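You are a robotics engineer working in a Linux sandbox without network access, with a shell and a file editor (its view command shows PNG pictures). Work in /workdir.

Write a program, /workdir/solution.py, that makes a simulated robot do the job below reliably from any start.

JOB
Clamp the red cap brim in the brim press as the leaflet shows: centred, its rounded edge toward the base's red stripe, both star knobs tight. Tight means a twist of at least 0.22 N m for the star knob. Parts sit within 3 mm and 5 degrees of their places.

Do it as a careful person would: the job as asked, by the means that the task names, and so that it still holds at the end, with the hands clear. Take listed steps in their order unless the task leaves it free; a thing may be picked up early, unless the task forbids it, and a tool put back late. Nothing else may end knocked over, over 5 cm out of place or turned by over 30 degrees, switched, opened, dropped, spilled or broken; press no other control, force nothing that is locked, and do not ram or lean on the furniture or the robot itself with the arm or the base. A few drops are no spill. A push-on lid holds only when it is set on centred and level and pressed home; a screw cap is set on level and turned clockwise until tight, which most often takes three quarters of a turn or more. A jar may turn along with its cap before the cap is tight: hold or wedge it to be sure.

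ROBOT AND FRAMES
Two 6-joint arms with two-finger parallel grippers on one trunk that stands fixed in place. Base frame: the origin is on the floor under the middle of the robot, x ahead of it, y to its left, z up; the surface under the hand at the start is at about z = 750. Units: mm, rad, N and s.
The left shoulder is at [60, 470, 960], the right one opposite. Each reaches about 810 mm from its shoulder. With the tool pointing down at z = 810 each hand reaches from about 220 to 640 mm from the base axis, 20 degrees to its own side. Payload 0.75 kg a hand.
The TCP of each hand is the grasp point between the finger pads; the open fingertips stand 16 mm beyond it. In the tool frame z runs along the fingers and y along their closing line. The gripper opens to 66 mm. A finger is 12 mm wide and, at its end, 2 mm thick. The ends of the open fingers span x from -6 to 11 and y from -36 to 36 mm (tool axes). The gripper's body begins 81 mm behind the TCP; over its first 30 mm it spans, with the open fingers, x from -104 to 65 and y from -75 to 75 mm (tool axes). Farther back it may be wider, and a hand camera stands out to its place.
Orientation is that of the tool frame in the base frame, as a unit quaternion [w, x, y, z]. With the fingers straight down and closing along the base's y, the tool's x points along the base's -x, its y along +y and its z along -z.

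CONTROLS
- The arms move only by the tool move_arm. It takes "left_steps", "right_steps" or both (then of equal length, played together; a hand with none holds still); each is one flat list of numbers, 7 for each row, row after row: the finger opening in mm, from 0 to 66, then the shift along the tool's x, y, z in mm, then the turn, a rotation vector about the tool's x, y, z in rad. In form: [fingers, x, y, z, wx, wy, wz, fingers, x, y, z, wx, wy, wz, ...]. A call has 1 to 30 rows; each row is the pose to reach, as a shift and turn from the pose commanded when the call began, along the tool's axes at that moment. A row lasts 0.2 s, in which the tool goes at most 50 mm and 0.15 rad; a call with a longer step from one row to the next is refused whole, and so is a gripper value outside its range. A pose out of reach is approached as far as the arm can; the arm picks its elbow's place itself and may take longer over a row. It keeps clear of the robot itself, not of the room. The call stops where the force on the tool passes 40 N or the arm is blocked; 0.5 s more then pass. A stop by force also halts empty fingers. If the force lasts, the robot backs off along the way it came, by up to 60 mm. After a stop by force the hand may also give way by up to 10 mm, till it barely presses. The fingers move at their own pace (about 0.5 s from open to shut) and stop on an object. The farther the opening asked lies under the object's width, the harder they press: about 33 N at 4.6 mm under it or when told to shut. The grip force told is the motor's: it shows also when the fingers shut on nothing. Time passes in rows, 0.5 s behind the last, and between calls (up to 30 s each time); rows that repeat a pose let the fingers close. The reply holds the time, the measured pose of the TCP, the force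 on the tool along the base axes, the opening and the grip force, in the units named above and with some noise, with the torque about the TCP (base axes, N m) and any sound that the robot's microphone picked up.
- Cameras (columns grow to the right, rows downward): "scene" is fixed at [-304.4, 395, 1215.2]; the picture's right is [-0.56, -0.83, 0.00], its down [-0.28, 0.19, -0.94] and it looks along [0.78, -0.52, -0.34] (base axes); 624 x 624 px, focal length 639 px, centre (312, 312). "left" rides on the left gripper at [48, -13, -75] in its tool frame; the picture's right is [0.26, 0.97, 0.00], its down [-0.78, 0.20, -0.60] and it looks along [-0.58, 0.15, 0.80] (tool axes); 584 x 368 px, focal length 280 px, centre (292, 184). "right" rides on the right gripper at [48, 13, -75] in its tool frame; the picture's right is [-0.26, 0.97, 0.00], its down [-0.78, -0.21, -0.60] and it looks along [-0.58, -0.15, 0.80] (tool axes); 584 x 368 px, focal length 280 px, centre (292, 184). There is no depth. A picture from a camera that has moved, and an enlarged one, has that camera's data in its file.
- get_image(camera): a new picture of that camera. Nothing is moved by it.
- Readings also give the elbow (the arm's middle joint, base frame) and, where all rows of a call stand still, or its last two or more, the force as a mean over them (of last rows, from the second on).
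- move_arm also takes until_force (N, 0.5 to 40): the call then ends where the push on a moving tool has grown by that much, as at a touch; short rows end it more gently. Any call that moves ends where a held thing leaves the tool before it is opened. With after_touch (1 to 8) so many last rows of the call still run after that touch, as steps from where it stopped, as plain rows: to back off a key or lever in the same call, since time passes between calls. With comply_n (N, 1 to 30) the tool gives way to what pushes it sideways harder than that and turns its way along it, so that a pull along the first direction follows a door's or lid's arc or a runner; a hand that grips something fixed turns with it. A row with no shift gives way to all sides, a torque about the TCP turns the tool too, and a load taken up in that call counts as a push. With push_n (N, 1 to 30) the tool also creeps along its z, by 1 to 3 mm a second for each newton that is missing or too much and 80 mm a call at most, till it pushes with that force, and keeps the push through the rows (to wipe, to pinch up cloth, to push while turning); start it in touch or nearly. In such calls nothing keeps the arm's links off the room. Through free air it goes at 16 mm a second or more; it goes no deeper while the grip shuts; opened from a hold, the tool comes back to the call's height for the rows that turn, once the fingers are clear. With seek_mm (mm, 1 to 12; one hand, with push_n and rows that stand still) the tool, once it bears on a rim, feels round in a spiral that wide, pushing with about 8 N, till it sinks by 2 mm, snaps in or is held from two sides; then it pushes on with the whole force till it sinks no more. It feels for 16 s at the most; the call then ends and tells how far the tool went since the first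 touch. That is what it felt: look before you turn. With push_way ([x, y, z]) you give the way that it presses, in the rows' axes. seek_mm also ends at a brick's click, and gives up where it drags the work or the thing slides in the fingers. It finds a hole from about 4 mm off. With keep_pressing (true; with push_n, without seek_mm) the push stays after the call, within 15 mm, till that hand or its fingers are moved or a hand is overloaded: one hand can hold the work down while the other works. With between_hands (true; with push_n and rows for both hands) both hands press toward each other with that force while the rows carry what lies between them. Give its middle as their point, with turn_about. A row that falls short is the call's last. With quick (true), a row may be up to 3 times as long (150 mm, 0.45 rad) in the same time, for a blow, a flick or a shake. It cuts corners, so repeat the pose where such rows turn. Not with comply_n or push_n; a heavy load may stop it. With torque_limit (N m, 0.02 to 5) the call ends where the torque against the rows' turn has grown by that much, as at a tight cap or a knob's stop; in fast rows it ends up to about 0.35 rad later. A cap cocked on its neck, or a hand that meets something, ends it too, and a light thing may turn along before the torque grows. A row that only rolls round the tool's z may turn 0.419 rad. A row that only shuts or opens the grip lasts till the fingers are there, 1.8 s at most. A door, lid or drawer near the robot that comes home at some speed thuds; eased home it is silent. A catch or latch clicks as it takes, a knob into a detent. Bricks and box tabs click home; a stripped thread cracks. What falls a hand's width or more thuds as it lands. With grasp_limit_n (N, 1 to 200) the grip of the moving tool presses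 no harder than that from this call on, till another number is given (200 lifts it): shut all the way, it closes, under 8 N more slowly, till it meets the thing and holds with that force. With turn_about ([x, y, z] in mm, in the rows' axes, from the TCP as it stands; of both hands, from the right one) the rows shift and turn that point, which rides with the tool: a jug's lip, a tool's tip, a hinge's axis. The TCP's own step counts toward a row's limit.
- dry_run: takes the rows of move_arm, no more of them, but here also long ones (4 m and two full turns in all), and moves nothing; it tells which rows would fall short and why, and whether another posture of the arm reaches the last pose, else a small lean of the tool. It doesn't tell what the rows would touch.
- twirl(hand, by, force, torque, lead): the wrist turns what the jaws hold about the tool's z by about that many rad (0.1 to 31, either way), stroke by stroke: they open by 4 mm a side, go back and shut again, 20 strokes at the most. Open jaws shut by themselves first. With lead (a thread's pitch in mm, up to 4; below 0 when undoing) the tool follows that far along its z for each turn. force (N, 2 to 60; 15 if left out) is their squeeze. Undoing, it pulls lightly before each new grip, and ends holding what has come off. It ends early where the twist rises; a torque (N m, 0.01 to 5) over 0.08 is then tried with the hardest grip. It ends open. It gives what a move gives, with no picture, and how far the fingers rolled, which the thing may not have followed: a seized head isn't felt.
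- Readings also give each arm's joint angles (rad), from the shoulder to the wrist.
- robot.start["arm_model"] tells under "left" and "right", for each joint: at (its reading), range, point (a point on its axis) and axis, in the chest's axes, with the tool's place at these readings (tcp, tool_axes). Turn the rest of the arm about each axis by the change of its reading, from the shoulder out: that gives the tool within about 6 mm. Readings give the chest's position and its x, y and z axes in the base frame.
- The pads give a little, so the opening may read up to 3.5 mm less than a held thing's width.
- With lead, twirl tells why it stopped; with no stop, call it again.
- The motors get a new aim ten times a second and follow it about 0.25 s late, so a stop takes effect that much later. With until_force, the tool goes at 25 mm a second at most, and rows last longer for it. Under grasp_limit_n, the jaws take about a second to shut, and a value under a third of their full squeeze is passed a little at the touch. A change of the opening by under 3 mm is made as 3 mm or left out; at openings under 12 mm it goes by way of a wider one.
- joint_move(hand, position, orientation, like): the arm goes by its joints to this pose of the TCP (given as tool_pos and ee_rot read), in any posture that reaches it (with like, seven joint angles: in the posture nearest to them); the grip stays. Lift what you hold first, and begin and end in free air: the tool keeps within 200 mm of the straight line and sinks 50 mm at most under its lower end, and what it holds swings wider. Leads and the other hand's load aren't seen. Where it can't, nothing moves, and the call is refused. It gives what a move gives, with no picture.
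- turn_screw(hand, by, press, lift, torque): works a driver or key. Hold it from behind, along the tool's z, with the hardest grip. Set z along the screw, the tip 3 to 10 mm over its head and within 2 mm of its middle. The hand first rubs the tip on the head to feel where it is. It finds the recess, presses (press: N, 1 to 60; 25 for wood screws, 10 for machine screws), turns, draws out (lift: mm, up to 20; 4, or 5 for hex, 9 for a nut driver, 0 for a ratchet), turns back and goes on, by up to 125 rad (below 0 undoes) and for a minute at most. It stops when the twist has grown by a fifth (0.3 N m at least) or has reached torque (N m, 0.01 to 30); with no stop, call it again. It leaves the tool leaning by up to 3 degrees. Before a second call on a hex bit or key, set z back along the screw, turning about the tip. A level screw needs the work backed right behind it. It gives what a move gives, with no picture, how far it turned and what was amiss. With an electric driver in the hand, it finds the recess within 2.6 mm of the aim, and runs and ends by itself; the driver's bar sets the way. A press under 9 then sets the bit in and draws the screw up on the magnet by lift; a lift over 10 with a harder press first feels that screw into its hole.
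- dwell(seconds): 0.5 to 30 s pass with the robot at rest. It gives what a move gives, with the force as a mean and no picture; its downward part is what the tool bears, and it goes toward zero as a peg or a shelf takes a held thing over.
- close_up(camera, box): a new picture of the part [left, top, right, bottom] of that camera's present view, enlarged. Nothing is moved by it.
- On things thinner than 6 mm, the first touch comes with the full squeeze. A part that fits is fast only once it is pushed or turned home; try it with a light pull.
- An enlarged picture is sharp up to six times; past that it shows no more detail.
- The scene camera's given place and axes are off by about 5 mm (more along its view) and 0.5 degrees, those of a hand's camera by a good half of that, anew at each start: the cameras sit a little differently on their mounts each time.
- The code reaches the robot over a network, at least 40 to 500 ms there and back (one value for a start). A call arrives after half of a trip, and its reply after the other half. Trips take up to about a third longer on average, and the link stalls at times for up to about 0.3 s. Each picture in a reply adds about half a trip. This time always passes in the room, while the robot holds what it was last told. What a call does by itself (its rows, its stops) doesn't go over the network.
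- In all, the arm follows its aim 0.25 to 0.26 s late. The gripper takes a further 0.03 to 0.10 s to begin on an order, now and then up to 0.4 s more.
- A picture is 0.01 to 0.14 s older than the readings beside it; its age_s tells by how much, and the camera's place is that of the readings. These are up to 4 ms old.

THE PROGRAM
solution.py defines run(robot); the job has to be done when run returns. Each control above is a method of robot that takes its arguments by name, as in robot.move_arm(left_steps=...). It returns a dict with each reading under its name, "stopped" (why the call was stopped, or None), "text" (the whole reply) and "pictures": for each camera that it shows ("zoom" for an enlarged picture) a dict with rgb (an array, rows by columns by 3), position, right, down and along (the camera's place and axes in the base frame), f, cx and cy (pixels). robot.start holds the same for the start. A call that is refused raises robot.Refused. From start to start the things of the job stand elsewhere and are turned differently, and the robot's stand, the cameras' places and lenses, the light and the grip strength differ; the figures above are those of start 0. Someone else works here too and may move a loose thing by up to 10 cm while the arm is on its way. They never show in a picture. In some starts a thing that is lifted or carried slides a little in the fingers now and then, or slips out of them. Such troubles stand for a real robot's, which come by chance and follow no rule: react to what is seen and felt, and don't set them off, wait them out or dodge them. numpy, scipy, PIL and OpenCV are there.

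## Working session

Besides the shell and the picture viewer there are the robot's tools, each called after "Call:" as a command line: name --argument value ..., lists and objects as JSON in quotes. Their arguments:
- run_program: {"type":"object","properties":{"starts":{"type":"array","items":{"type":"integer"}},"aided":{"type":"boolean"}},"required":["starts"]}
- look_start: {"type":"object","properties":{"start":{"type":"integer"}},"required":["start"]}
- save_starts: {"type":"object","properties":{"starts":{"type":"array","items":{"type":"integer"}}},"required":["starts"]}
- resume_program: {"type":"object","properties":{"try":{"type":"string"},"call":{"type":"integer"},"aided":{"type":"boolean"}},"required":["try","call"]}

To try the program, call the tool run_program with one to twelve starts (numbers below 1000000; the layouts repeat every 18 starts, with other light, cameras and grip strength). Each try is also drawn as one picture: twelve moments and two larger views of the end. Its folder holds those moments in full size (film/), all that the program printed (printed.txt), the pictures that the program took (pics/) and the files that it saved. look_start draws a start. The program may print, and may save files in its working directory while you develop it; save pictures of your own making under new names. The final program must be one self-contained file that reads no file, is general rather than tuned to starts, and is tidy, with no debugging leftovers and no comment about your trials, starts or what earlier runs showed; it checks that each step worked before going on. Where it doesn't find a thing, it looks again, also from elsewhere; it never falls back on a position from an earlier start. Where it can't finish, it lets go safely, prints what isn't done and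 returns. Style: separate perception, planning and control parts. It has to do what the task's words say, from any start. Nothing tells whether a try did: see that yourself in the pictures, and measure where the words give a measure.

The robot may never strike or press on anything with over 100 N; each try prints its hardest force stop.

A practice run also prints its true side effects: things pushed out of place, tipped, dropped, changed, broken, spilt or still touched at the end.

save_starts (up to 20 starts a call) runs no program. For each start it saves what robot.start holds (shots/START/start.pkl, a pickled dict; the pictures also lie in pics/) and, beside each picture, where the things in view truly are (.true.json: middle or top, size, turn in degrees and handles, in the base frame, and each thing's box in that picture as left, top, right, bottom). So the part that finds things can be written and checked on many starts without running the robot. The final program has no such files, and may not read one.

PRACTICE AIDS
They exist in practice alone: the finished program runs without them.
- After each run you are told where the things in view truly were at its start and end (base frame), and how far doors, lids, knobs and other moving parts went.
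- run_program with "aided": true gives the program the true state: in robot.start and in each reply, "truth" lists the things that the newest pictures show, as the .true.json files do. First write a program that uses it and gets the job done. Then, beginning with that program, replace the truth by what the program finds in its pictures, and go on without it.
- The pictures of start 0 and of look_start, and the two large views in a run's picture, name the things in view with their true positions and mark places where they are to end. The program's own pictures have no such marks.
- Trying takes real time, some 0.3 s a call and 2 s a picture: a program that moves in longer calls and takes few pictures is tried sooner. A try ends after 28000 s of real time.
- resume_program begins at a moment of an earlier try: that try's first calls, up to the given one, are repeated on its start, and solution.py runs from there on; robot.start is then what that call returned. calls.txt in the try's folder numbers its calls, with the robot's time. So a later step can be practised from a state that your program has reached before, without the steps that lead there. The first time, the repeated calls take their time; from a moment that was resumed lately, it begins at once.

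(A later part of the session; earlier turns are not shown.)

```bash
cd /workdir && cat src/50_planning.py src/60_control.py
```

```text
# ======================================================================================
# Planning: what is in the way, and how the arms get past it
# ======================================================================================

def finger_points(*openings):
    """Points along the fingers' long edges and faces."""
    levels = np.array(FINGER_TIP + FINGER_ROOT)[::-1]
    z = np.array([16, 12, 7, 1, -6, -15, -25, -36, -50, -66])
    back, front, inner, outer = (np.interp(z, levels[:, 0], column) for column in levels.T[1:])
    edges = [(back, inner), (front, inner), (back, outer), (front, outer), ((back + front) / 2, outer)]
    return np.vstack([np.c_[x, side * (y + opening / 2), z][:10 if i == 0 else 2]
                      for i, opening in enumerate(openings) for x, y in edges for side in (1, -1)])


# Centres of 12 mm balls that fill out the near side of the gripper's body and its cameras.
BODY_POINTS = np.array([(x, y, -93) for x in np.linspace(-92, 53, 8) for y in np.linspace(-63, 63, 7)]
                       + [(x, y, z) for x, z in ((-120, -125), (-120, -150), (55, -125)) for y in (-25, 0, 25)])


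class Terrain:
    """The heights of all that stands on the table. What was not seen to be bare counts as clutter."""

    CLUTTER = 90.0
    MARGINS = ((0, 12), (2, 16), (4, 22), (8, 30), (16, 36), (28, 44))   # of fingers and of BODY_POINTS

    def __init__(self, world, known, without=None):
        self.heights = np.full(TABLE_GRID.shape, TABLE, np.float32)
        for thing in world.things:
            if thing is not without and thing.parent not in HANDS:
                points = carry(world.pose(thing), thing.kind.cloud)
                np.maximum.at(self.heights, TABLE_GRID.index(points), points[:, 2].astype(np.float32))
        self.heights = cv2.morphologyEx(self.heights, cv2.MORPH_CLOSE, np.ones((3, 3), np.uint8))
        self.heights[~known] = np.maximum(self.heights[~known], TABLE + self.CLUTTER)
        self.maps = {}

    def grown(self, margin):
        if margin not in self.maps:
            self.maps[margin] = cv2.dilate(self.heights, disc(margin / TABLE_GRID.cell)) + margin - 1.5
        return self.maps[margin]

    def room(self, tools, near_points):
        """How many of the margins the gripper keeps at each pose; `near_points` ride with the tool."""
        tools, kept = tools.astype(np.float32), True
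        for points, margins in zip((near_points, BODY_POINTS), zip(*self.MARGINS)):
            points = carry(tools, points.astype(np.float32))
            cells = np.ravel_multi_index(TABLE_GRID.index(points), TABLE_GRID.shape)
            kept = kept & np.array([(points[..., 2] > self.grown(m).ravel()[cells]).all(-1) for m in margins])
        return kept.sum(0)

    @cached_property
    def free_radius(self):
        """How far each cell lies from the nearest step in height."""
        steps = cv2.morphologyEx(self.heights, cv2.MORPH_GRADIENT, np.ones((3, 3), np.uint8)) > 1.5
        return ndimage.distance_transform_edt(~steps & (self.heights < TABLE + BOARD_TOP + 2)) * TABLE_GRID.cell


class Reach:
    """What one arm can reach, and by which way."""

    def __init__(self, world, hand):
        self.world, self.hand, self.model = world, hand, world.arms[hand]

    @property
    def shoulder(self):
        return carry(self.world.stand(self.hand), self.model.shoulder[None])[0]

    def strain(self, tools):
        """What each tool pose costs the arm: little in mid range, infinite beyond it."""
        q = self.world.joints_for(self.hand, tools)
        bends = q[..., [2, 4]]
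        fine = ((q > self.model.low + 0.12) & (q < self.model.high - 0.12)).all(-1) & (bends > 0.28).all(-1)
        return np.where(fine, 16 * (np.maximum(0.62 - bends, 0) ** 2).sum(-1) + 0.08 * q[..., 5] ** 2, np.inf)

    def raised(self, tool, heights):
        """The pose raised by each height, and drawn in where the arm is too short for that."""
        tools = shift(z=heights) @ tool
        wrist = carry(tools, np.array([[0, 0, -self.model.lengths[2]]]))[..., 0, :] - self.shoulder
        longest = max(0.975 * self.model.lengths[:2].sum(), norm(wrist[0]))
        excess = np.maximum(norm(wrist[:, :2]) - np.sqrt(longest ** 2 - wrist[:, 2] ** 2), 0)
        return shift(*(-excess[:, None] * unit(wrist[:, :2])).T) @ tools

    def line(self, start, end):
        """Joint readings that take the tool straight from one pose to another."""
        twist = offset(start, end)
        shares = np.linspace(0, 1, 2 + int(norm(twist[:3]) / 12))[1:, None]
        return self.checked(self.world.joints_for(self.hand, start @ nudge(shares * twist)))

    def checked(self, path):
        if not ((path > self.model.low + 0.03) & (path < self.model.high - 0.03)).all():
            raise Trouble(f"the way leads out of the {self.hand} arm's reach")
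        return path

    def route(self, goal, terrain, near_points):
        """Joint readings up, across and down to a tool pose, as low as leaves good room."""
        ends, options = (self.world.pose(self.hand), goal), []
        for level in min(end[2, 3] for end in ends) + np.array([0, 25, 50, 75, 100, 130, 160, 200, 250]):
            lifts = [self.raised(end, np.linspace(0, max(level - end[2, 3], 0), 5)) for end in ends]
            up, down = self.world.joints_for(self.hand, np.array(lifts))
            path = np.vstack([up, down[::-1]])
            if ((path > self.model.low + 0.03) & (path < self.model.high - 0.03)).all():
                across = self.world.tool(self.hand, np.linspace(up[-1], down[-1], 60))
                options.append((terrain.room(across, near_points).min(), -level, path[1:]))
        room, _, path = max(options, key=lambda option: option[:2], default=(0, 0, None))
        if room < 3:
            raise Trouble(f"the {self.hand} arm finds no clear way")
        return path

    def viewpoints(self, view, points, need, count, terrain=None):
        """Tool poses whose pictures, masked like `view`, cover the points according to need."""
        x, y, z, yaw, lean = (a.ravel() for a in np.meshgrid(
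            np.arange(240, 530, 70), self.shoulder[1] - np.sign(self.shoulder[1]) * np.arange(0, 560, 60),
            [TABLE + 260] + [TABLE + 170] * (terrain is not None), np.arange(12) * WHOLE / 12, [-0.5, -0.25, 0, 0.3]))
        tools = shift(x, y, z) @ tool_down(yaw, lean)
        tools = tools[self.strain(tools) < 0.7]
        if terrain:
            tools = tools[terrain.room(tools, finger_points(WIDE_OPEN)) == len(terrain.MARGINS)]
        seen = carry(inv(tools @ self.world.mount(self.hand)), points)
        shown = view.is_free(view.project(seen)) * np.minimum(1, ((250 if terrain else 400) / norm(seen)) ** 3)
        chosen = []
        for _ in range(count):
            best = np.argmax(shown @ need)
            chosen.append(tools[best])
            need = need * (1 - 0.5 * shown[best])
            shown[norm(tools[:, :3, 3] - tools[best, :3, 3]) < 80] *= 0.7
            shown[best] = 0
        return chosen


# ======================================================================================
# Planning: grasps, and places to change them
# ======================================================================================

@dataclass(eq=False)
class Seat:
    """A place for a thing: its pose in `parent`, and heights above that pose."""
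    kind: Kind
    local: np.ndarray
    entry: float = 0.0      # where it may first touch on the way down
    drop: float = 1.0       # where it is let go
    parent: Thing = None
    thing: Thing = None     # what sits there


class Errand:
    """The cheapest way to get a thing to its seat, putting it down for a new grasp where need be."""

    ROOM_COSTS = np.array([np.inf, 5, 2, 0.7, 0, 0, 0])
    RISE = 25.0

    def __init__(self, world, reaches, terrain, thing, seat):
        self.world, self.reaches, self.terrain, self.thing, self.seat = world, reaches, terrain, thing, seat
        self.kind, self.grip = thing.kind, thing.kind.grip
        self.fingers = finger_points(self.grip.opening, self.grip.width + 6)

    def costs(self, poses, holds, rise):
        """For each hand, pose, twin and hold, the cost of having the tool there and `rise` above."""
        local = (self.kind.twins[:, None] @ holds).reshape(-1, 4, 4)
        down, slant = -poses[:, 2, :3] @ local[:, :3, 2].T, np.abs(poses[:, 2, :3] @ local[:, :3, 1].T)
        i, j = np.nonzero((down > 0.55) & (slant < np.maximum(slant.min(1, keepdims=True) + 0.05, 0.16)))
        tools = poses[i] @ local[j]
        cost = np.array([np.maximum(reach.strain(tools), reach.strain(shift(z=rise) @ tools))
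                         for reach in self.reaches.values()]) + 3 * np.arccos(np.minimum(down[i, j], 1)) ** 2
        for part in np.array_split(np.flatnonzero(np.isfinite(cost).any(0)), len(tools) // 4000 + 1):
            cost[:, part] += self.ROOM_COSTS[self.terrain.room(tools[part], self.fingers)]
        out = np.full((len(HANDS),) + down.shape, np.inf)
        out[:, i, j] = cost + 6 * slant[i, j]
        return out.reshape(len(HANDS), len(poses), -1, len(holds))

    def seat_costs(self, seat, holds):
        """As `costs`, at a seat. A knob goes on its stud only when held along the tool's axis."""
        T = shift(z=seat.drop + 1) @ self.world.pose(seat.parent) @ seat.local
        cost = self.costs(T[None], holds, max(seat.entry - seat.drop, 0) + self.RISE)[:, 0]
        if self.kind is KNOB and seat.parent:
            star = carry(inv(holds), np.array([[0, 0, self.grip.station]]))[:, 0]
            cost[..., (holds[:, 2, 2] > -np.cos(0.1)) | (np.abs(star[:, 0]) > 2.5)] = np.inf
        return cost

    @cached_property
    def stopovers(self):
        """Resting poses on free, flat places."""
        grid, free = TABLE_GRID, self.terrain.free_radius.copy()
        cells = grid.point(*np.indices(grid.shape))
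        free[np.min([norm(cells - reach.shoulder[:2]) for reach in self.reaches.values()], 0) > 600] = 0
        poses = []
        while len(poses) < 400 and free.max() > 32:
            best = np.unravel_index(np.argmax(np.minimum(free, 60) - np.abs(cells[..., 1] - self.midway) / 10
                                              - 100 * (free <= 32)), grid.shape)
            free[norm(cells - cells[best]) < 45] = 0
            for roll, period in self.kind.rests[:3 if self.kind is KNOB else 1]:
                yaws = np.arange(0, period - 0.01, WHOLE / 12) if roll or self.grip.spins < 3 else np.zeros(1)
                poses += list(self.kind.resting(roll, yaws, *cells[best], self.terrain.heights[best]))
        poses = np.reshape(poses, (-1, 4, 4))
        return poses[self.terrain.free_radius[grid.index(carry(poses, self.kind.surface[0]))].min(1) > 10]

    @property
    def midway(self):
        return self.world.pose(self.seat.parent)[1, 3]

    @cached_property
    def tables(self):
        """The cost of each hand and hold at each stopover, and the cost of going on from each."""
        holds, fees = self.grip.holds
        at = self.costs(shift(z=1) @ self.stopovers, holds, 50).min(2)
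        togo = self.seat_costs(self.seat, holds).min(1)
        for _ in range(2):
            onward = (at + (togo + fees)[:, None]).min((0, 2)) + self.grip.bother
            togo = np.minimum(togo, (at + onward[:, None]).min(1, initial=np.inf))
        return togo, onward

    def grasp(self, shunned=()):
        """The hand, and the tool's pose in the thing's axes, with which to take it up."""
        holds, fees = self.grip.holds
        T = self.world.pose(self.thing)
        level = turn_z(np.arctan2(-T[2, 0], T[2, 1]) * (self.grip.spins > 2 and abs(T[2, 2]) < 0.95))
        here = self.costs((T @ level)[None], holds, 50)[:, 0] + fees
        local = level @ self.kind.twins[:, None] @ holds
        for tool in shunned:
            here += 3 * (norm(offset(tool, T @ local.reshape(-1, 4, 4)) / np.repeat([25, 0.4], 3)) < 1
                         ).reshape(local.shape[:2])
        total = here + self.seat_costs(self.seat, holds).min(1)[:, None]
        if total.min() > here.min() + self.grip.bother + 1:
            total = here + self.tables[0][:, None]
        if np.isinf(total.min()):
            raise Trouble(f"no hand can bring the {self.kind.name} to its place")
        hand, twin, hold = np.unravel_index(total.argmin(), total.shape)
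        return HANDS[hand], local[twin, hold]

    def destination(self):
        """For the thing as it lies in the hand: the seat or a stopover, and the twin to set down there."""
        hand, holds = HANDS.index(self.thing.parent), inv(self.thing.local)[None]
        cost, seat = self.seat_costs(self.seat, holds)[hand, :, 0], self.seat
        if cost.min() > self.grip.bother + 1 and len(self.stopovers):
            others = self.costs(shift(z=1) @ self.stopovers, holds, 50)[hand, :, :, 0] + self.tables[1][:, None]
            if others.min() < cost.min():
                best = others.min(1).argmin()
                cost, seat = others[best], Seat(self.kind, self.stopovers[best])
        if np.isinf(cost.min()):
            raise Trouble(f"the {self.kind.name} cannot be set down as it is held")
        return seat, inv(self.kind.twins[cost.argmin()])


# ======================================================================================
# Planning: a place for the base
# ======================================================================================

class BasePlanner:
    """The base is too heavy to lift, but slides when drawn by a stud. States are (x, y, yaw)."""

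    UPRIGHT_REACH, DRAG_REACH = 560.0, 640.0   # from the shoulder, with the tool upright and leant
    GYRATION, STEP = 111.0, 12.0
    HEIGHT, OPENING, LEAD = 42.0, 36.0, 25.0   # of the grip on the stud; how far the command runs ahead
    RIM = np.array([(x, y, 0) for x in np.linspace(-135, 135, 9) for y in (-42, 0, 42) if y or abs(x) == 135])

    def __init__(self, world, reaches, terrain, seats):
        self.world, self.reaches, self.terrain, self.seats = world, reaches, terrain, seats
        self.shoulders = np.array([reach.shoulder[:2] for reach in reaches.values()])
        self.gap = ndimage.distance_transform_edt(terrain.heights < TABLE + 2) * TABLE_GRID.cell

    @staticmethod
    def lever(states, x):
        return np.asarray(x)[..., None] * np.stack([np.cos(states[:, 2]), np.sin(states[:, 2])], -1)

    @classmethod
    def drawn(cls, states, stud, step):
        """The states after a stud was drawn by a short step."""
        lever = cls.lever(states, stud)
        turn = (lever[:, 0] * step[:, 1] - lever[:, 1] * step[:, 0]) / (STUD_X ** 2 + cls.GYRATION ** 2)
        states = states + np.c_[lever + step, turn]
        return states - np.c_[cls.lever(states, stud), 0 * turn]

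    def clearance(self, states):
        return self.gap[TABLE_GRID.index(carry(shift(*states.T[:2]) @ turn_z(states[:, 2]), self.RIM))].min(1)

    def awkwardness(self, states):
        """How far the tools would have to lean at the seats, and how many things would change hands."""
        total = np.maximum(25 - self.clearance(states), 0) / 15
        for seat in self.seats:
            ways = states[:, :2] + self.lever(states, seat.local[0, 3]) - self.shoulders[:, None]
            along = np.abs((ways * self.lever(states, 1)).sum(-1)) if seat.kind.grip.spins < 3 else norm(ways)
            with np.errstate(invalid="ignore"):
                beyond = along - np.sqrt(self.UPRIGHT_REACH ** 2 - norm(ways) ** 2 + along ** 2 + 1e-6)
            beyond = np.nan_to_num(beyond, nan=500)
            cost = (np.maximum(beyond + 25, 0) / 25) ** 2 if seat.kind is KNOB else (np.maximum(beyond, 0) / 90) ** 2
            cost += np.maximum(beyond - (10 if seat.kind is KNOB else 110), 0)
            places = [self.world.pose(thing)[:2, 3] for thing in self.world.things if thing.kind is seat.kind]
            own = norm(self.shoulders - np.mean(places, 0)).argmin()
            total += np.minimum(cost[own], cost[1 - own] + seat.kind.grip.bother)
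        return total

    def drags(self, start):
        """First drags (stud's x, shift) of the best plans of up to three drags; None is to stay."""
        states, spent, firsts = start[None], np.zeros(1), np.zeros((1, 3))
        tightest = min(self.clearance(states)[0] - 2, 8)
        plans = [(self.awkwardness(states), firsts)]
        for depth in range(3):
            index, stud, way = (a.ravel() for a in np.meshgrid(
                np.arange(len(states)), (-STUD_X, STUD_X), np.arange(24) * WHOLE / 24))
            states, spent, firsts, found = states[index], spent[index] + 1.5, firsts[index], []
            step = self.STEP * np.c_[np.cos(way), np.sin(way)]
            hands = np.ones((len(states), len(HANDS)), bool)
            for count in range(1, 22):
                hands &= norm((states[:, :2] + self.lever(states, stud))[:, None] - self.shoulders) < self.DRAG_REACH
                states = self.drawn(states, stud, step)
                gap = self.clearance(states)
                spent = spent + self.STEP / 200 + (np.maximum(22 - gap, 0) / 25) ** 2
                firsts = firsts if depth else np.c_[stud, count * step]
                fine = (gap >= tightest) & hands.any(1)
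                states, spent, firsts, stud, step, hands = (a[fine] for a in (states, spent, firsts, stud, step, hands))
                found.append((states, spent, firsts))
            states, spent, firsts = (np.concatenate(parts) for parts in zip(*found))
            order = np.argsort(spent)
            order = order[np.unique(np.round(states[order] / (8, 8, 0.06)), axis=0, return_index=True)[1]]
            states, spent, firsts = states[order], spent[order], firsts[order]
            plans.append((spent + self.awkwardness(states), firsts))
            order = np.unique(np.r_[np.argsort(plans[-1][0])[:100], np.arange(0, len(spent), len(spent) // 250 + 1)])
            states, spent, firsts = states[order], spent[order], firsts[order]
        totals, firsts = (np.concatenate(parts) for parts in zip(*plans))
        order = np.argsort(totals)
        order = order[np.sort(np.unique(firsts[order], axis=0, return_index=True)[1])]
        return [(first[0], first[1:]) if first[0] else None for first in firsts[order[:40]]]

    def hold(self, base, stud, step):
        """The hand, and the tool's pose in the base's axes, that pushes the stud with a pad; or None."""
        yaw, lean = (a.ravel() for a in np.meshgrid(np.arange(36) * WHOLE / 36, np.arange(-0.6, 0.61, 0.1)))
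        local = shift(stud, 0, self.HEIGHT) @ tool_down(yaw, lean) @ shift(-2, 0, -4)
        tools = self.world.pose(base) @ local
        askew = np.arccos(np.minimum(np.abs(tools[:, :2, 1] @ unit(step)), 1))
        cost = np.where(askew < 0.8, 3 * askew ** 2 + 3 * lean ** 2, np.inf)
        for share in (0, 0.5, 1):
            cost += Errand.ROOM_COSTS[self.terrain.room(shift(*share * step) @ tools, finger_points(self.OPENING))]
        moves = (shift(), shift(z=75), shift(*(step + self.LEAD * unit(step))), shift(*step, 75))
        cost = cost + [np.max([reach.strain(move @ tools) for move in moves], 0) for reach in self.reaches.values()]
        hand, best = np.unravel_index(cost.argmin(), cost.shape)
        return (HANDS[hand], local[best]) if np.isfinite(cost.min()) else None

    def next_drag(self, base):
        """The hand, hold, stud and shift of the best drag that can be done; None if it had best stay."""
        for drag in self.drags(state_of(self.world.pose(base))):
            if drag is None:
                break
            if hold := self.hold(base, *drag):
                return *hold, *drag
        return None


def state_of(T):
    return np.r_[T[:2, 3], heading(T[:3, 0])]


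# ======================================================================================
# Control
# ======================================================================================

class Link:
    """The robot; passes each new reading on to the world's estimate."""

    def __init__(self, robot, world):
        self.robot, self.world, self.reply = robot, world, robot.start

    def call(self, name, **arguments):
        try:
            reply = getattr(self.robot, name)(**arguments)
        except self.robot.Refused as refusal:
            raise Trouble(f"{name} was refused: {refusal}") from refusal
        if "left_opening" in reply:
            self.reply = reply
            self.world.follow({hand: arm.read(reply) for hand, arm in self.world.arms.items()})
        return reply


class Arm:
    """One arm. Its soft joints trail their commands, so each command leads by the expected lag.

    The lag has a part from the arm's weight and a part from friction, which opposes the motion.
    """

    SAG = np.array([0, 0.023, 0.011, 0.004, 0.005, 0])
    FRICTION = np.array([0.0047, 0.005, 0.004, 0.002, 0.002, 0.005])
    FRICTION_BY_LOAD = np.array([0, 0.009, 0.003, 0, 0, 0])
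    SMALLEST_STEP = np.array([0.0003, 0.001, 0.002, 0.001, 0.0005, 0.001])
    GIVE = np.array([0, 5.5, 6, 20, 20, 0]) * 1e-6   # rad for each N mm of a load

    def __init__(self, link, hand):
        self.link, self.world, self.hand = link, link.world, hand
        self.model = self.world.arms[hand]
        self.aim, self.in_step = None, False   # the commanded joint angles; whether they are known exactly
        self.opening, self.squeeze = WIDE_OPEN, 200

    @property
    def q(self):
        return self.world.last_joints[self.hand]

    @property
    def tool(self):
        return self.world.pose(self.hand)

    def reading(self, name):
        return self.link.reply[f"{self.hand}_{name}"]

    @property
    def held(self):
        return next((thing for thing in self.world.things if thing.parent == self.hand), None)

    def lag(self, q, way):
        loads = self.model.loads(q)
        lag = way * (self.FRICTION + self.FRICTION_BY_LOAD * np.abs(loads)) - self.SAG * loads
        if self.held:
            screws = self.model.screws(np.atleast_2d(q)[-1])
            levers = screws[2] + np.cross(screws[3:].T, self.model.tool(np.atleast_2d(q)[-1])[:3, 3])[:, 2]
            lag = lag + self.GIVE * levers * self.held.kind.grip.weight
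        return lag

    def jump(self, q):
        """Go by the robot's own joint move, after which the commanded pose is known exactly."""
        T = self.model.tool(q)
        self.link.call("joint_move", hand=self.hand, position=T[:3, 3].tolist(),
                       orientation=np.roll(Rotation.from_matrix(T[:3, :3]).as_quat(), 1).tolist(),
                       like=self.model.as_read(q).tolist())
        self.aim, self.in_step = q, True

    def send(self, commands, **options):
        """Play commanded joint angles, one set a row."""
        for part in np.array_split(commands, -(-len(commands) // 30)):
            rows = offset(self.model.tool(self.aim), self.model.tool(part))
            steps = np.c_[np.full(len(rows), self.opening), rows].ravel().tolist()
            reply = self.link.call("move_arm", **{self.hand + "_steps": steps}, grasp_limit_n=self.squeeze, **options)
            self.aim = part[-1]
            if reply["stopped"]:
                self.aim, self.in_step = self.q, False
                raise Trouble(f"the {self.hand} arm was stopped: {reply['stopped']}")

    def paced(self, commands, speed):
        """Rows along a dense path of commands, easing in and out, at up to `speed` mm a row."""
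        tools = self.model.tool(commands)
        steps = offset(tools[:-1], tools[1:])
        rows = np.maximum(norm(steps[:, :3]) / speed, norm(steps[:, 3:]) / min(0.006 * speed, 0.14))
        rows = np.r_[0, np.cumsum(rows + 1e-9)]
        count = np.arange(int(rows[-1]) + 3)
        ramp = np.cumsum(np.minimum(np.minimum(count, count[::-1]) + 0.5, 1.5))
        return np.transpose([np.interp(ramp / ramp[-1] * rows[-1], rows, joint) for joint in commands.T])

    def follow(self, path, speed=40.0):
        """Move through these joint readings, straight in the joints between them."""
        corners = np.vstack([self.q, path])
        commands, way, lag = [self.aim[None]], np.zeros(6), self.aim - self.q
        for start, end in zip(corners, corners[1:]):
            way = np.where(np.abs(end - start) > self.SMALLEST_STEP, np.sign(end - start), way)
            dense = np.linspace(start, end, 2 + int(np.abs(end - start).max() / 0.02))
            commands.append(dense + np.where(way != 0, self.lag(dense, way), lag))
        self.send(self.paced(np.vstack(commands), speed))

    def relax(self):
        """Stop pulling or pressing on what the tool touches."""
        self.send(self.paced(np.linspace(self.aim, self.q + self.lag(self.q, 0), 9), 20))

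    def open(self, opening):
        self.opening = opening
        self.send(self.aim[None])

    def shut(self, force):
        self.opening, self.squeeze = 0.0, force
        self.send(np.tile(self.aim, (3, 1)))

    def roll(self, angle, step, **options):
        """Turn the last joint alone, by about `step` a row."""
        angles = np.linspace(0, angle, 2 + int(abs(angle) / step))[1:]
        self.send(self.aim + np.outer(angles, np.eye(6)[5]), **options)
```

```bash
cd /workdir && cat src/65_skills.py src/70_job.py; cat dev/log.py dev/x_job.py
```

```text
# ======================================================================================
# Control: skills
# ======================================================================================

class Worker:
    """Looks about, takes up, sets down, drags and screws. One arm works, the other is parked."""

    PARKS = {hand: shift(300, y, TABLE + 360) @ tool_down(0) for hand, y in zip(HANDS, (440, -440))}

    def __init__(self, robot):
        self.world = World(robot.start)
        self.link = Link(robot, self.world)
        self.eyes = Eyes(self.link, self.world)
        self.arms = {hand: Arm(self.link, hand) for hand in HANDS}
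        self.reaches = {hand: Reach(self.world, hand) for hand in HANDS}
        self.blanks = {hand: self.eyes.view_of(hand, robot.start["pictures"][hand], robot.start) for hand in HANDS}
        self.busy = None

    def terrain(self, without=None):
        return Terrain(self.world, self.eyes.known, without)

    # ---- getting about

    def begin(self):
        for hand, arm in self.arms.items():
            arm.jump(self.world.joints_for(hand, self.PARKS[hand]))

    def park(self):
        if self.busy:
            self.travel(self.busy, self.PARKS[self.busy])
            self.busy = None

    def travel(self, hand, goal):
        """Go up, across and down to a tool pose in free air."""
        if self.busy != hand:
            self.park()
        self.busy, arm = hand, self.arms[hand]
        if not arm.in_step:
            arm.jump(arm.aim)
        near = finger_points(max(arm.opening, arm.reading("opening")))
        if arm.held:
            near = np.vstack([near, carry(arm.held.local, arm.held.kind.surface[0][::2])])
        arm.follow(self.reaches[hand].route(goal, self.terrain(), near))

    def slide(self, hand, *goals, speed=12.0):
        """Go straight through these tool poses."""
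        ends = (self.arms[hand].tool,) + goals
        self.arms[hand].follow(np.vstack([self.reaches[hand].line(*pair) for pair in zip(ends, goals)]), speed)

    def rise(self, hand, height):
        self.slide(hand, self.reaches[hand].raised(self.arms[hand].tool, np.array([0, height]))[1], speed=20)

    def tour(self, hand, points, need, count, close=False):
        """Pictures from several sides that cover these points according to need."""
        tools = self.reaches[hand].viewpoints(self.blanks[hand], points, need, count, self.terrain() if close else None)
        self.arms[hand].opening, views = WIDE_OPEN, []
        while tools:
            steps = np.abs(self.world.joints_for(hand, np.array(tools)) - self.arms[hand].q).max(1)
            self.travel(hand, tools.pop(steps.argmin()))
            views.append(self.eyes.look(hand))
        return views

    def nearer_hand(self, point):
        return min(HANDS, key=lambda hand: norm(self.reaches[hand].shoulder - point) - 60 * (hand == self.busy))

    def look_at(self, thing, count):
        """Measure a thing from several sides. Gives whether it was seen."""
        points = carry(self.world.pose(thing), thing.kind.surface[0][::8])
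        views = self.tour(self.nearer_hand(points.mean(0)), points, np.ones(len(points)), count, close=True)
        return any([thing in self.eyes.digest(view) for view in views])

    def search(self, kind, around, without=None):
        """The pose of a thing of this kind, sought first near a point, then all over the work area."""
        views = []
        for radius in (130, 130, 250, 700):
            low, high = np.clip([around[:2] - radius, around[:2] + radius], *WORK_AREA)
            points = np.mgrid[low[0]:high[0]:12j, low[1]:high[1]:12j, TABLE + 20:TABLE + 21].reshape(3, -1).T
            need = np.random.default_rng(len(views)).exponential(size=len(points)) ** 3
            for hand in HANDS if radius > 300 else [self.nearer_hand(around)]:
                views += self.tour(hand, points, need, 3, close=radius < 300)
            for view in views[-3 * (1 + (radius > 300)):]:
                self.eyes.digest(view, without)
            for score, T in self.eyes.candidates(kind, views, (low, high), 2, without)[:1]:
                if score > 0.55 - radius / 5000:
                    return T
        raise Trouble(f"the {kind.name} is nowhere to be seen")

    def refind(self, thing, around=None):
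        around = thing.kind.middle_at(self.world.pose(thing)) if around is None else around
        self.world.put(thing, None, *found_at(thing.kind, self.search(thing.kind, around, thing)))

    # ---- handling

    def approach(self, hand, thing, local, opening, heights):
        """Bring the open fingers down round a thing, with a look at each of these heights."""
        arm, world = self.arms[hand], self.world
        arm.opening = opening
        self.travel(hand, self.reaches[hand].raised(world.pose(thing) @ local, np.array([0, heights[0]]))[1])
        for height in heights[1:] + (0,):
            world.loosen(thing, spread_of(thing.kind, thing.local, 0.7, 0.1, 0.002, 0.005))
            if thing not in self.eyes.observe(hand):
                raise Lost(f"the {thing.kind.name} is not where it was")
            goal = shift(z=height) @ world.pose(thing) @ local
            self.slide(hand, shift(z=0.7 * (arm.tool[2, 3] - goal[2, 3])) @ goal, goal)
        miss = offset(arm.tool, goal)[:3]
        if norm(miss) > 4.5:
            raise Trouble(f"the fingers came to rest {norm(miss):.0f} mm from their place at the {thing.kind.name}")

    def take(self, hand, thing, local):
        """Grip a thing with the tool at this pose in its axes, and lift it clear."""
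        arm, world, grip = self.arms[hand], self.world, thing.kind.grip
        self.approach(hand, thing, local, grip.opening, (90, 40))
        T = inv(arm.tool) @ world.pose(thing)
        arm.shut(grip.force)
        if abs(arm.reading("opening") + 1.5 - grip.width) > 4.5:
            raise Trouble(f"the fingers closed to {arm.reading('opening'):.0f} mm at the {thing.kind.name}")
        world.put(thing, hand, *gripped(thing.kind, T))
        self.rise(hand, 50)
        self.check_hold(hand)

    def check_hold(self, hand):
        """Feel and see that the thing is still in the fingers, and how it lies there."""
        arm, thing = self.arms[hand], self.arms[hand].held
        if arm.reading("opening") < thing.kind.grip.width - 9:
            raise Lost(f"the {thing.kind.name} has left the fingers")
        self.world.put(thing, hand, *gripped(thing.kind, thing.local))
        if thing not in self.eyes.observe(hand):
            self.world.put(thing, hand, *gripped(thing.kind, thing.local, 4))
            if thing not in self.eyes.observe(hand):
                raise Trouble(f"the {thing.kind.name} is not seen in the fingers")

    def tool_over(self, seat, thing, height):
        """The tool pose that puts the held thing so high over a seat."""
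        return shift(z=height) @ self.world.pose(seat.parent) @ seat.local @ inv(thing.local)

    def height_over(self, seat, thing):
        return (inv(self.world.pose(seat.parent) @ seat.local) @ self.world.pose(thing))[2, 3]

    def set_down(self, thing, seat):
        """Lower the held thing into a seat; where it catches, lift it, look and try again."""
        hand = thing.parent
        inside = max(seat.entry - 9, seat.drop - 2)
        self.travel(hand, self.tool_over(seat, thing, seat.entry + 25))
        for _ in range(6):
            self.check_hold(hand)
            self.slide(hand, *(self.tool_over(seat, thing, height) for height in (seat.entry + 14, inside)), speed=8)
            self.world.loosen(thing, gripped(thing.kind, thing.local)[1])
            self.eyes.observe(hand)
            if thing.kind is KNOB and seat.parent:
                return
            if self.height_over(seat, thing) < max((seat.entry + inside) / 2 + 1, 2.5):
                break
            self.rise(hand, 25 + seat.entry - self.height_over(seat, thing))
        else:
            raise Trouble(f"the {thing.kind.name} catches on its way down")
        if inside > seat.drop:
            self.slide(hand, self.tool_over(seat, thing, seat.drop))

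    def let_go(self, thing, seat):
        hand, arm, world = thing.parent, self.arms[thing.parent], self.world
        local = inv(world.pose(seat.parent)) @ world.pose(thing)
        local[2, 3] = seat.local[2, 3]
        world.put(thing, seat.parent, local, spread_of(thing.kind, local, 1.5, 2, 0.04, 0.03))
        arm.open(min(thing.kind.grip.width + 16, WIDE_OPEN))
        self.rise(hand, 45)

    def drag(self, base, hand, local, stud, step):
        """Draw the base along by a stud, then measure where it has got to."""
        arm, world = self.arms[hand], self.world
        self.approach(hand, base, local, BasePlanner.OPENING, (120, 70))
        arm.shut(200)
        start, state = arm.tool, state_of(world.pose(base))[None]
        if arm.reading("opening") > 3:
            lead = BasePlanner.LEAD / 2
            for _ in range(3):
                self.slide(hand, shift(*(step + lead * unit(step))) @ start)
                short = norm(step) - (arm.tool - start)[:2, 3] @ unit(step)
                if short < 8 or arm.reading("opening") < 3:
                    break
                lead = min(lead + short, 2 * BasePlanner.LEAD)
        arm.relax()
        for _ in range(20):
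            state = BasePlanner.drawn(state, stud, (arm.tool - start)[None, :2, 3] / 20)
        T = shift(*state[0, :2], TABLE) @ turn_z(state[0, 2])
        world.put(base, None, T, spread_of(BASE, T, 10, 0.2, 0.001, 0.1))
        arm.open(BasePlanner.OPENING)
        self.rise(hand, 80)
        if not self.look_at(base, 2):
            self.refind(base)

    def screw(self, thing, seat):
        hand = thing.parent
        arm = self.arms[hand]
        def say(*a):
            x=[(t['centre'],t['yaw'],t['tilt']) for t in self.link.reply.get('truth',[]) if (t['name']=='star knob' and t['centre'][2]>800) or t['name']=='press base']
            print("  ", *a, 'q5 %.2f lag %.3f' % (arm.q[5], (arm.aim-arm.q)[5]), arm.tool[:3, 3].round(1), arm.reading("ft_force"), arm.reading("wrist_torque"), arm.reading("opening"), x)
        stroke = 4 * WHOLE / 6
        for _ in range(14):
            try:
                arm.roll(2.2 - arm.aim[5], 0.145, torque_limit=0.12)
                say("turned")
            except Trouble as e:
                say(e, self.link.reply["text"][-200:])
                break
            arm.open(52)
            arm.roll(-stroke, 0.4)
            say("back")
            arm.shut(200)
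        arm.aim = arm.q + arm.lag(arm.q, 0)
        for _ in range(14):
            arm.roll(0.06, 0.03)
            say("more")
            if abs(arm.reading("wrist_torque")[2]) > 0.9:
                break
        raise SystemError


class Lost(Trouble):
    """A thing is not where it was thought to be."""


def gripped(kind, T, doubt=1):
    """The pose in the tool, and its covariance, of a thing at T once the fingers have centred it."""
    station = carry(T, np.array([[0, 0, kind.grip.station]]))[0]
    if kind.grip.spins == 2:
        turn = rot(np.cross(T[:3, 1], Y * np.sign(T[1, 1])))
    else:
        turn = rot(np.cross(T[:3, 2], unit(T[:3, 2] * (1, 0, 1))))
    middle = shift(*station * (1, 0, 1))
    T = middle @ pose(turn, np.zeros(3)) @ shift(*-station) @ T
    about = adjoint(inv(T) @ middle)
    spread = about @ np.diag(np.square([1.5 * doubt, 0.6, 1.5 * doubt, 0.015, 0.05 * doubt, 0.015])) @ about.T
    spread[5, 5] += {KNOB: 0.25, BRIM: 0.05}.get(kind, 0) ** 2
    return T, spread


# ======================================================================================
# The job
# ======================================================================================

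class Job:
    """The leaflet's steps."""

    def __init__(self, robot):
        self.worker = Worker(robot)
        self.world, self.eyes = self.worker.world, self.worker.eyes
        studs = (STUD_X, -STUD_X)
        bar = PLATE_TOP + SLEEVE_LENGTH + BAR_TOP - BAR_BOTTOM
        self.seats = ([Seat(LOWER, shift(z=PLATE_TOP), 4.5), Seat(BRIM, shift(z=28.6), 3)]
                      + [Seat(SLEEVE, shift(x, 0, PLATE_TOP), STUD_TOP - PLATE_TOP, 3) for x in studs]
                      + [Seat(UPPER, shift(z=bar - BAR_TOP), STUD_TOP - PLATE_TOP - SLEEVE_LENGTH, 2)]
                      + [Seat(WASHER, shift(x, 0, bar), STUD_TOP - bar, 4) for x in studs]
                      + [Seat(KNOB, shift(x, 0, bar + WASHER_THICKNESS), 8, 6) for x in studs])

    def things(self, kind):
        return [thing for thing in self.world.things if thing.kind is kind]

    def survey(self):
        """Look over the table, then over the boards and what lies round them."""
        worker, eyes = self.worker, self.eyes
        worker.begin()
        views = [eyes.look("scene")]
        points = np.mgrid[170:760:25, -480:500:25, TABLE + 10:TABLE + 11].reshape(3, -1).T

        def near(x, y, along, across):
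            return np.exp(-((points[:, 0] - x) / along) ** 2 - ((points[:, 1] - y) / across) ** 2)

        for hand, y in zip(HANDS, (200, -200)):
            views += worker.tour(hand, points, near(430, y, 260, 260), 4)
        eyes.find_landmarks(views)
        boards = [self.things(kind)[0].local[:2, 3] for kind in (BRIM_BOARD, CLAMP_BOARD)]
        for hand in reversed(HANDS):
            own = min(boards, key=lambda place: norm(place - worker.reaches[hand].shoulder[:2]))
            views += worker.tour(hand, points, 2 * near(*own, 190, 130) + near(*np.mean(boards, 0), 190, 100), 4)
        eyes.find_all(views)
        for seat in self.seats:
            seat.parent = self.things(BASE)[0]

    def place_base(self):
        """Slide the base to where upright tools reach its studs."""
        worker, base = self.worker, self.things(BASE)[0]
        for _ in range(8):
            drag = BasePlanner(self.world, worker.reaches, worker.terrain(base), self.seats).next_drag(base)
            if drag is None:
                return
            try:
                worker.drag(base, *drag)
            except Trouble as trouble:
                self.recover(base, trouble)

    def errand(self, thing, seat):
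        return Errand(self.world, self.worker.reaches, self.worker.terrain(thing), thing, seat)

    def is_seated(self, thing, seat):
        miss = offset(self.world.pose(seat.parent) @ seat.local, self.world.pose(thing) @ thing.kind.twins)
        miss = miss[norm(miss[:, 3:]).argmin()]
        print("   miss", thing.kind.name, miss[:3].round(1), np.degrees(miss[3:]).round(1))
        return norm(miss[:2]) < 2.4 and abs(miss[2]) < 2.4 and norm(miss[3:5 if thing.kind.grip.spins > 2 else 6]) < 0.07

    def fill(self, seat):
        """Bring a thing to its seat and see that it sits there."""
        worker = self.worker
        loose = [thing for thing in self.things(seat.kind) if all(other.thing is not thing for other in self.seats)]
        thing, shunned = loose[0], []
        for _ in range(6):
            try:
                if thing.parent not in HANDS:
                    hand, local = self.errand(thing, seat).grasp(shunned)
                    shunned.append(self.world.pose(thing) @ local)
                    worker.take(hand, thing, local)
                place, twin = self.errand(thing, seat).destination()
                self.world.redefine(thing, twin)
                worker.set_down(thing, place)
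                if place is seat and seat.kind is KNOB:
                    worker.screw(thing, seat)
                worker.let_go(thing, place)
                if thing not in self.eyes.observe(worker.busy):
                    raise Lost(f"the {thing.kind.name} is not where it was let go")
                if place is seat and self.is_seated(thing, seat):
                    seat.thing = thing
                    return
            except Trouble as trouble:
                self.recover(thing, trouble)
        raise Trouble(f"the {seat.kind.name} would not go to its place")

    def recover(self, thing, trouble):
        print(trouble)
        raise trouble

    def work(self):
        self.survey()
        self.place_base()
        while seat := next((seat for seat in self.seats if not seat.thing), None):
            self.fill(seat)
        self.worker.park()


def run(robot):
    Job(robot).work()
import pickle as _pickle, time as _time
class Log:
    def __init__(s,robot):
        s.r=robot;s.start=robot.start;s.Refused=robot.Refused;s.log=[('start',{},s.strip(robot.start),None)];s.tag=None
    def strip(s,r):
        r=dict(r);r['pictures']={k:{a:b for a,b in p.items() if a!='rgb'} for k,p in r['pictures'].items()};return r
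    def __getattr__(s,n):
        def f(**k):
            try: r=getattr(s.r,n)(**k)
            except s.Refused as e:
                s.log.append((n,k,{'refused':str(e),'pictures':{}},s.tag)); raise
            s.log.append((n,k,s.strip(r),s.tag)); return r
        return f
    def save(s): _pickle.dump(s.log,open('log.pkl','wb'))
import os as _os, traceback as _tb, sys as _sys
_KINDS={k.name:k for k in (BASE,BRIM_BOARD,CLAMP_BOARD,LEAFLET,LOWER,UPPER,BRIM,SLEEVE,WASHER,KNOB)}
_trace=open('trace.txt','w');_R=[None];_T0=_time.time()
def tr(*a): print('[%d %.0fs]'%(len(_R[0].log)-1+_R[0].base,_R[0].clock()),*a,file=_trace,flush=True)
def _clock(s): return next((e[2]['clock'] for e in s.log[::-1] if 'clock' in e[2]),0)
Log.clock=_clock;Log.base=0
_print=print
def print(*a,**k):
    if 'file' in k: return _print(*a,**k)
    tr('PRINT',*a)
    if not str(a[0]).startswith('  '): _print(str(len(_R[0].log)-1+_R[0].base),*[str(x)[:150] for x in a])
class _P(_pickle.Pickler):
    def persistent_id(s,o):
        if isinstance(o,Kind): return o.name if o.name in _KINDS else 'finger'
        if isinstance(o,Log): return 'robot'
        if isinstance(o,type) and globals().get(o.__name__) is o and o.__module__==Job.__module__: return 'cls:'+o.__name__
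        if isinstance(o,View) and not getattr(o,'blank',False): return 'view'
class _U(_pickle.Unpickler):
    def persistent_load(s,i): return _R[0] if i=='robot' else globals()[i[4:]] if i[:4]=='cls:' else _KINDS.get(i)
def _ck(job,name):
    for v in job.worker.blanks.values(): v.blank=True;v.maps={}
    _P(open('ck_%d_%s.pkl'%(len(_R[0].log)-1+_R[0].base,name),'wb')).dump(job)
def _overlay(eyes,v):
    im=np.clip(v.rgb*1.3,0,255).astype('uint8')
    for t in eyes.world.things:
        T=eyes.world.pose(t,v.joints)
        if not v.may_show(t.kind.mesh,inv(eyes.world.camera(v))@T) or t.kind is LEAFLET: continue
        o=Outline(t.kind,T,eyes.sight(v,t),500);ok=v.is_free(o.pixels)
        for (x,y),r in zip(o.pixels[ok]+.5,o.rim[ok]): im[int(y),int(x)]=(0,255,0) if r else (0,255,255)
    return im
_dig,_mea,_look=Eyes.digest,Eyes.measure,Eyes.look;_fits=[]
def _measure(s,v,t,*a,**k):
    f=_mea(s,v,t,*a,**k)
    if f.points>=20: _fits.append('%s%d'%(t.kind.name.split()[0][:4] if t.kind not in(BRIM_BOARD,CLAMP_BOARD) else 'B',100*f.match))
    return f
def _lk(s,c):
    v=_look(s,c);v.n=len(_R[0].log)-1+_R[0].base;return v
def _digest(s,v,*a,**k):
    _fits.clear();out=_dig(s,v,*a,**k);tr('see',v.camera,v.n,*_fits)
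    im=_overlay(s,v);cv2.putText(im,str(v.n),(4,16),0,.55,(255,255,0));cv2.imwrite('obs_%d.jpg'%v.n,im[...,::-1],[1,93]);return out
Eyes.digest,Eyes.measure,Eyes.look=_digest,_measure,_lk
_cand=Eyes.candidates
def _candidates(s,k,v,a,n,*b,**kw):
    C=_cand(s,k,v,a,n,*b,**kw);tr('cand',k.name,*['%d@%s'%(100*c[0],k.middle_at(c[1]).round().astype(int).tolist()) for c in C[:n+1]]);return C
Eyes.candidates=_candidates
_fol=Arm.follow
def _follow(s,path,*a,**k):
    _fol(s,path,*a,**k);g=s.world.tool(s.hand,path[-1]);t=s.tool
    tr('  at',s.hand,t[:3,3].round(1),'miss',(t-g)[:3,3].round(1),'tilt %.0f'%np.degrees(np.arccos(-t[2,2])),'F',s.reading('ft_force'),'op',s.reading('opening'))
Arm.follow=_follow
def _wrap(cls,n):
    f=getattr(cls,n)
    def g(s,*a,**k):
        tr(n.upper(),*[x.kind.name if isinstance(x,(Thing,Seat)) else x if isinstance(x,(str,float,int)) else np.round(x).tolist() if np.size(x)<4 else '' for x in a if not isinstance(x,Kind)])
        if cls is Job and n in('fill','place_base','finish'): _ck(s,n+(a[0].kind.name.split()[0] if a else ''))
        return f(s,*a,**k)
    setattr(cls,n,g)
for _c,_n in((Job,'fill place_base finish'),(Worker,'take set_down let_go drag screw refind'),(Arm,'shut open')):
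    for _m in _n.split():
        if hasattr(_c,_m): _wrap(_c,_m)
np.set_printoptions(suppress=True,linewidth=200)
def run(robot):
    robot=_R[0]=Log(robot)
    try:
        if 'scene' not in robot.start['pictures'] or robot.start.get('clock',0)>1:
            f=open('/workdir/dev/resume.txt').read().split()[0];robot.base=int(f.split('ck_')[1].split('_')[0]);job=_U(open(f,'rb')).load();job.worker.link.reply=dict(job.worker.link.reply,**{k:v for k,v in robot.start.items() if k!='pictures'})
            Job.survey=lambda s:None
            if 'place_base' not in f: Job.place_base=lambda s:None
        else: job=Job(robot)
        job.work()
    except Exception:
        t=_tb.format_exc();tr(t);_print(t[-130:])
    finally:
        tr('END real %.0f'%(_time.time()-_T0));robot.save()
```

```bash
cd /workdir && ls runs | tail -30; ls dev; ls runs/018_start36 | head -40; cat runs/018_start36/trace.txt | cut -c1-260 | tail -60
```

```text
009_start20
009_start21
009_start22
009_start23
009_start24
009_start25
009_start26
010_start27
010_start28
010_start29
010_start30
010_start31
010_start32
010_start33
010_start34
010_start35
011_start0
011_start1
012_start2
012_start3
013_start1
013_start4
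014_start36
014_start41
015_start36
015_start41
016_start36
016_start49
017_start36
018_start36
G.json
__pycache__
all.sh
an1.py
ba.py
cal_0.pkl
cal_1.pkl
cal_10.pkl
cal_11.pkl
cal_12.pkl
cal_13.pkl
cal_14.pkl
cal_15.pkl
cal_16.pkl
cal_17.pkl
cal_2.pkl
cal_3.pkl
cal_4.pkl
cal_5.pkl
cal_6.pkl
cal_7.pkl
cal_8.pkl
cal_9.pkl
cams.pkl
colours.pkl
dv.py
eng.py
f1.py
f2.py
f3.py
f4.py
f5.py
init.pkl
kin.py
known_0.npy
known_1.npy
known_10.npy
known_11.npy
known_12.npy
known_13.npy
known_14.npy
known_15.npy
known_16.npy
known_17.npy
known_2.npy
known_3.npy
known_4.npy
known_5.npy
known_6.npy
known_7.npy
known_8.npy
known_9.npy
log.py
mock.py
o1.txt
o2.txt
ob.py
resume.txt
shapes.py
sol.py
st_0.pkl
st_1.pkl
st_10.pkl
st_11.pkl
st_12.pkl
st_13.pkl
st_14.pkl
st_15.pkl
st_16.pkl
st_17.pkl
st_2.pkl
st_3.pkl
st_4.pkl
st_5.pkl
st_6.pkl
st_7.pkl
st_8.pkl
st_9.pkl
state.pkl
t1.py
t2.py
t3.py
t4.py
t5.py
t6.py
t7.py
u1.py
u10.py
u2.py
u3.py
u4.py
u5.py
u6.py
u7.py
u8.py
u9.py
w1.py
w2.py
w3.py
w4.py
x_fine.py
x_job.py
x_ramp.py
x_survey.py
calls.txt
ck_201_fillstar.pkl
film
film.png
log.pkl
obs_204.jpg
obs_206.jpg
obs_210.jpg
obs_212.jpg
obs_214.jpg
pics
printed.txt
solution.py
trace.txt
[215 436s] PRINT    turned q5 2.19 lag 0.013 [ 452.1 -100.9  865.1] [5.0, 5.5, 8.6] [0.12, 0.01, 0.15] 34.6 [([351.0, -54.0, 796.0], -25.0, 0), ([452.0, -102.0, 855.0], -159.0, 0)]
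[215 436s] OPEN 52
[217 441s] PRINT    back q5 -1.98 lag -0.013 [ 449.6 -105.1  858.2] [-8.9, -7.9, 0.3] [0.03, -0.08, -0.11] 51.7 [([351.0, -54.0, 796.0], -25.0, 0), ([452.0, -102.0, 855.0], -160.0, 0)]
[217 441s] SHUT 200
[219 454s] PRINT    turned q5 2.19 lag 0.011 [ 451.1 -104.9  855.3] [3.3, 1.7, 1.7] [0.28, 0.2, 0.15] 32.7 [([351.0, -54.0, 796.0], -26.0, 0), ([452.0, -103.0, 854.0], -40.0, 0)]
[219 454s] OPEN 52
[221 458s] PRINT    back q5 -1.98 lag -0.013 [ 450.8 -106.1  855.4] [-0.3, 0.8, 0.6] [-0.02, 0.01, -0.06] 52.4 [([351.0, -54.0, 796.0], -26.0, 0), ([452.0, -103.0, 854.0], -40.0, 0)]
[221 458s] SHUT 200
[223 468s] PRINT    turned q5 2.19 lag 0.010 [ 450.6 -103.8  853. ] [4.3, 3.2, 1.0] [0.33, 0.39, 0.1] 31.9 [([351.0, -55.0, 796.0], -26.0, 0), ([451.0, -104.0, 853.0], 80.0, 0)]
[223 468s] OPEN 52
[225 472s] PRINT    back q5 -1.97 lag -0.015 [ 449.8 -105.8  853.2] [1.6, 1.6, -0.9] [-0.03, 0.03, -0.05] 52.1 [([351.0, -55.0, 796.0], -26.0, 0), ([451.0, -104.0, 853.0], 80.0, 0)]
[225 472s] SHUT 200
[227 483s] PRINT    turned q5 2.19 lag 0.013 [ 449.8 -106.7  850.8] [-1.2, -2.5, -0.5] [0.19, 0.0, 0.15] 31.5 [([350.0, -56.0, 796.0], -26.0, 0), ([451.0, -105.0, 852.0], -160.0, 0)]
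[227 483s] OPEN 52
[229 487s] PRINT    back q5 -1.98 lag -0.010 [ 450.1 -107.4  851.4] [-3.5, -2.0, -0.6] [0.04, -0.08, -0.07] 52.4 [([350.0, -56.0, 796.0], -26.0, 0), ([451.0, -105.0, 852.0], -160.0, 0)]
[229 487s] SHUT 200
[231 500s] PRINT    turned q5 2.19 lag 0.010 [ 449.7 -106.3  849.6] [1.4, 1.8, 0.2] [0.13, 0.29, 0.13] 31.2 [([350.0, -56.0, 796.0], -26.0, 0), ([450.0, -106.0, 851.0], -40.0, 0)]
[231 500s] OPEN 52
[233 504s] PRINT    back q5 -1.97 lag -0.015 [ 450.6 -106.1  851.6] [1.6, 2.0, -0.9] [-0.06, -0.02, -0.06] 52.4 [([350.0, -56.0, 796.0], -26.0, 0), ([450.0, -106.0, 851.0], -40.0, 0)]
[233 504s] SHUT 200
[235 513s] PRINT    turned q5 2.19 lag 0.008 [ 449.6 -106.6  849.4] [7.3, 4.2, 0.2] [0.11, 0.37, 0.15] 31.5 [([350.0, -56.0, 796.0], -26.0, 0), ([450.0, -106.0, 850.0], 80.0, 0)]
[235 513s] OPEN 52
[237 517s] PRINT    back q5 -1.98 lag -0.012 [ 450.2 -106.6  849.9] [7.1, 6.1, -0.4] [0.01, 0.08, -0.12] 52.4 [([350.0, -56.0, 796.0], -26.0, 0), ([450.0, -106.0, 850.0], 80.0, 0)]
[237 517s] SHUT 200
[239 529s] PRINT    the right arm was stopped: stopped in row 25 (right hand): the torque grew by the amount asked; the commanded pose is now the measured one tion: [0.1, -0.0, 960.1]
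chest axes: [[1.0, 0.0, 0.0], [0.0, 1.0, 0.0], [0.0, 0.0, 1.0]]
stopped in row 25 (right hand): the torque grew by the amount asked; the commanded pose is now the measured one q5 1.43 lag 0.000 [ 449.4 -106.6  848.1] [-6.6, -6.1, -0.5] [0.55, -0.63, -0.21] 31.5 [([350.0, -56.0, 797.0], -27.0, 0), ([450.0, -106.0, 850.0], -
[240 530s] PRINT    more q5 1.47 lag 0.020 [ 449.4 -106.6  848.1] [-4.8, -5.1, -0.1] [0.65, -0.52, 0.22] 31.5 [([350.0, -56.0, 797.0], -27.0, 0), ([450.0, -106.0, 850.0], -119.0, 0)]
[241 532s] PRINT    more q5 1.52 lag 0.023 [ 449.4 -106.6  848.1] [-5.0, -5.6, 0.8] [0.65, -0.52, 0.19] 31.5 [([350.0, -56.0, 797.0], -27.0, 0), ([450.0, -106.0, 850.0], -122.0, 0)]
[242 533s] PRINT    more q5 1.58 lag 0.025 [ 449.4 -106.6  848. ] [0.4, -1.0, 0.7] [0.58, -0.37, 0.27] 31.5 [([350.0, -56.0, 797.0], -27.0, 0), ([450.0, -106.0, 850.0], -125.0, 0)]
[243 534s] PRINT    more q5 1.64 lag 0.024 [ 449.4 -106.6  848. ] [-4.4, -5.0, 1.2] [0.67, -0.47, 0.29] 31.5 [([350.0, -56.0, 797.0], -27.0, 0), ([450.0, -106.0, 850.0], -129.0, 0)]
[244 536s] PRINT    more q5 1.70 lag 0.025 [ 449.5 -106.5  848. ] [-1.0, -0.8, -0.1] [0.6, -0.38, 0.36] 31.5 [([350.0, -56.0, 797.0], -27.0, 0), ([450.0, -106.0, 850.0], -132.0, 0)]
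[245 537s] PRINT    more q5 1.76 lag 0.025 [ 449.4 -106.5  848.1] [-5.1, -4.6, 0.2] [0.66, -0.44, 0.39] 31.2 [([350.0, -56.0, 797.0], -27.0, 0), ([450.0, -106.0, 850.0], -136.0, 0)]
[246 538s] PRINT    more q5 1.82 lag 0.031 [ 449.4 -106.4  848.1] [-4.5, -4.6, 0.9] [0.68, -0.36, 0.47] 31.5 [([350.0, -56.0, 797.0], -27.0, 0), ([450.0, -106.0, 850.0], -139.0, 0)]
[247 540s] PRINT    more q5 1.87 lag 0.034 [ 449.5 -106.4  848.1] [-0.5, -1.3, -0.2] [0.63, -0.3, 0.44] 31.5 [([350.0, -56.0, 797.0], -27.0, 0), ([450.0, -106.0, 850.0], -142.0, 0)]
[248 541s] PRINT    more q5 1.94 lag 0.032 [ 449.6 -106.2  848.2] [0.9, -0.5, -0.3] [0.58, -0.34, 0.48] 31.5 [([350.0, -56.0, 797.0], -27.0, 0), ([450.0, -106.0, 850.0], -146.0, 0)]
[249 542s] PRINT    more q5 2.00 lag 0.033 [ 449.7 -106.2  848.2] [0.9, -0.9, -0.4] [0.63, -0.31, 0.46] 31.5 [([350.0, -56.0, 797.0], -27.0, 0), ([450.0, -106.0, 850.0], -149.0, 1)]
[250 544s] PRINT    more q5 2.06 lag 0.032 [ 449.7 -106.2  848.3] [0.7, -1.9, 0.4] [0.62, -0.33, 0.43] 31.5 [([350.0, -56.0, 797.0], -27.0, 0), ([450.0, -106.0, 850.0], -153.0, 1)]
[251 545s] PRINT    more q5 2.12 lag 0.027 [ 449.5 -106.2  848.4] [4.1, 2.3, -0.4] [0.56, -0.22, 0.47] 31.5 [([350.0, -56.0, 797.0], -27.0, 0), ([450.0, -106.0, 850.0], -156.0, 0)]
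[252 546s] PRINT    more q5 2.18 lag 0.030 [ 449.5 -106.2  848.3] [1.4, 0.1, 1.1] [0.64, -0.19, 0.46] 31.5 [([350.0, -56.0, 797.0], -27.0, 0), ([450.0, -106.0, 850.0], -160.0, 0)]
[253 548s] PRINT    more q5 2.24 lag 0.030 [ 449.4 -106.1  848.4] [0.9, -1.3, -0.7] [0.67, -0.25, 0.49] 31.5 [([350.0, -56.0, 797.0], -27.0, 0), ([450.0, -106.0, 850.0], -163.0, 0)]
[253 548s] Traceback (most recent call last):
  File "solution.py", line 2200, in run
    job.work()
    ~~~~~~~~^^
  File "solution.py", line 2109, in work
    self.fill(seat)
    ~~~~~~~~~^^^^^^
  File "solution.py", line 2186, in g
    return f(s,*a,**k)
  File "solution.py", line 2090, in fill
    worker.screw(thing, seat)
    ~~~~~~~~~~~~^^^^^^^^^^^^^
  File "solution.py", line 2186, in g
    return f(s,*a,**k)
  File "solution.py", line 1990, in screw
    raise SystemError
SystemError

[253 548s] END real 535
```

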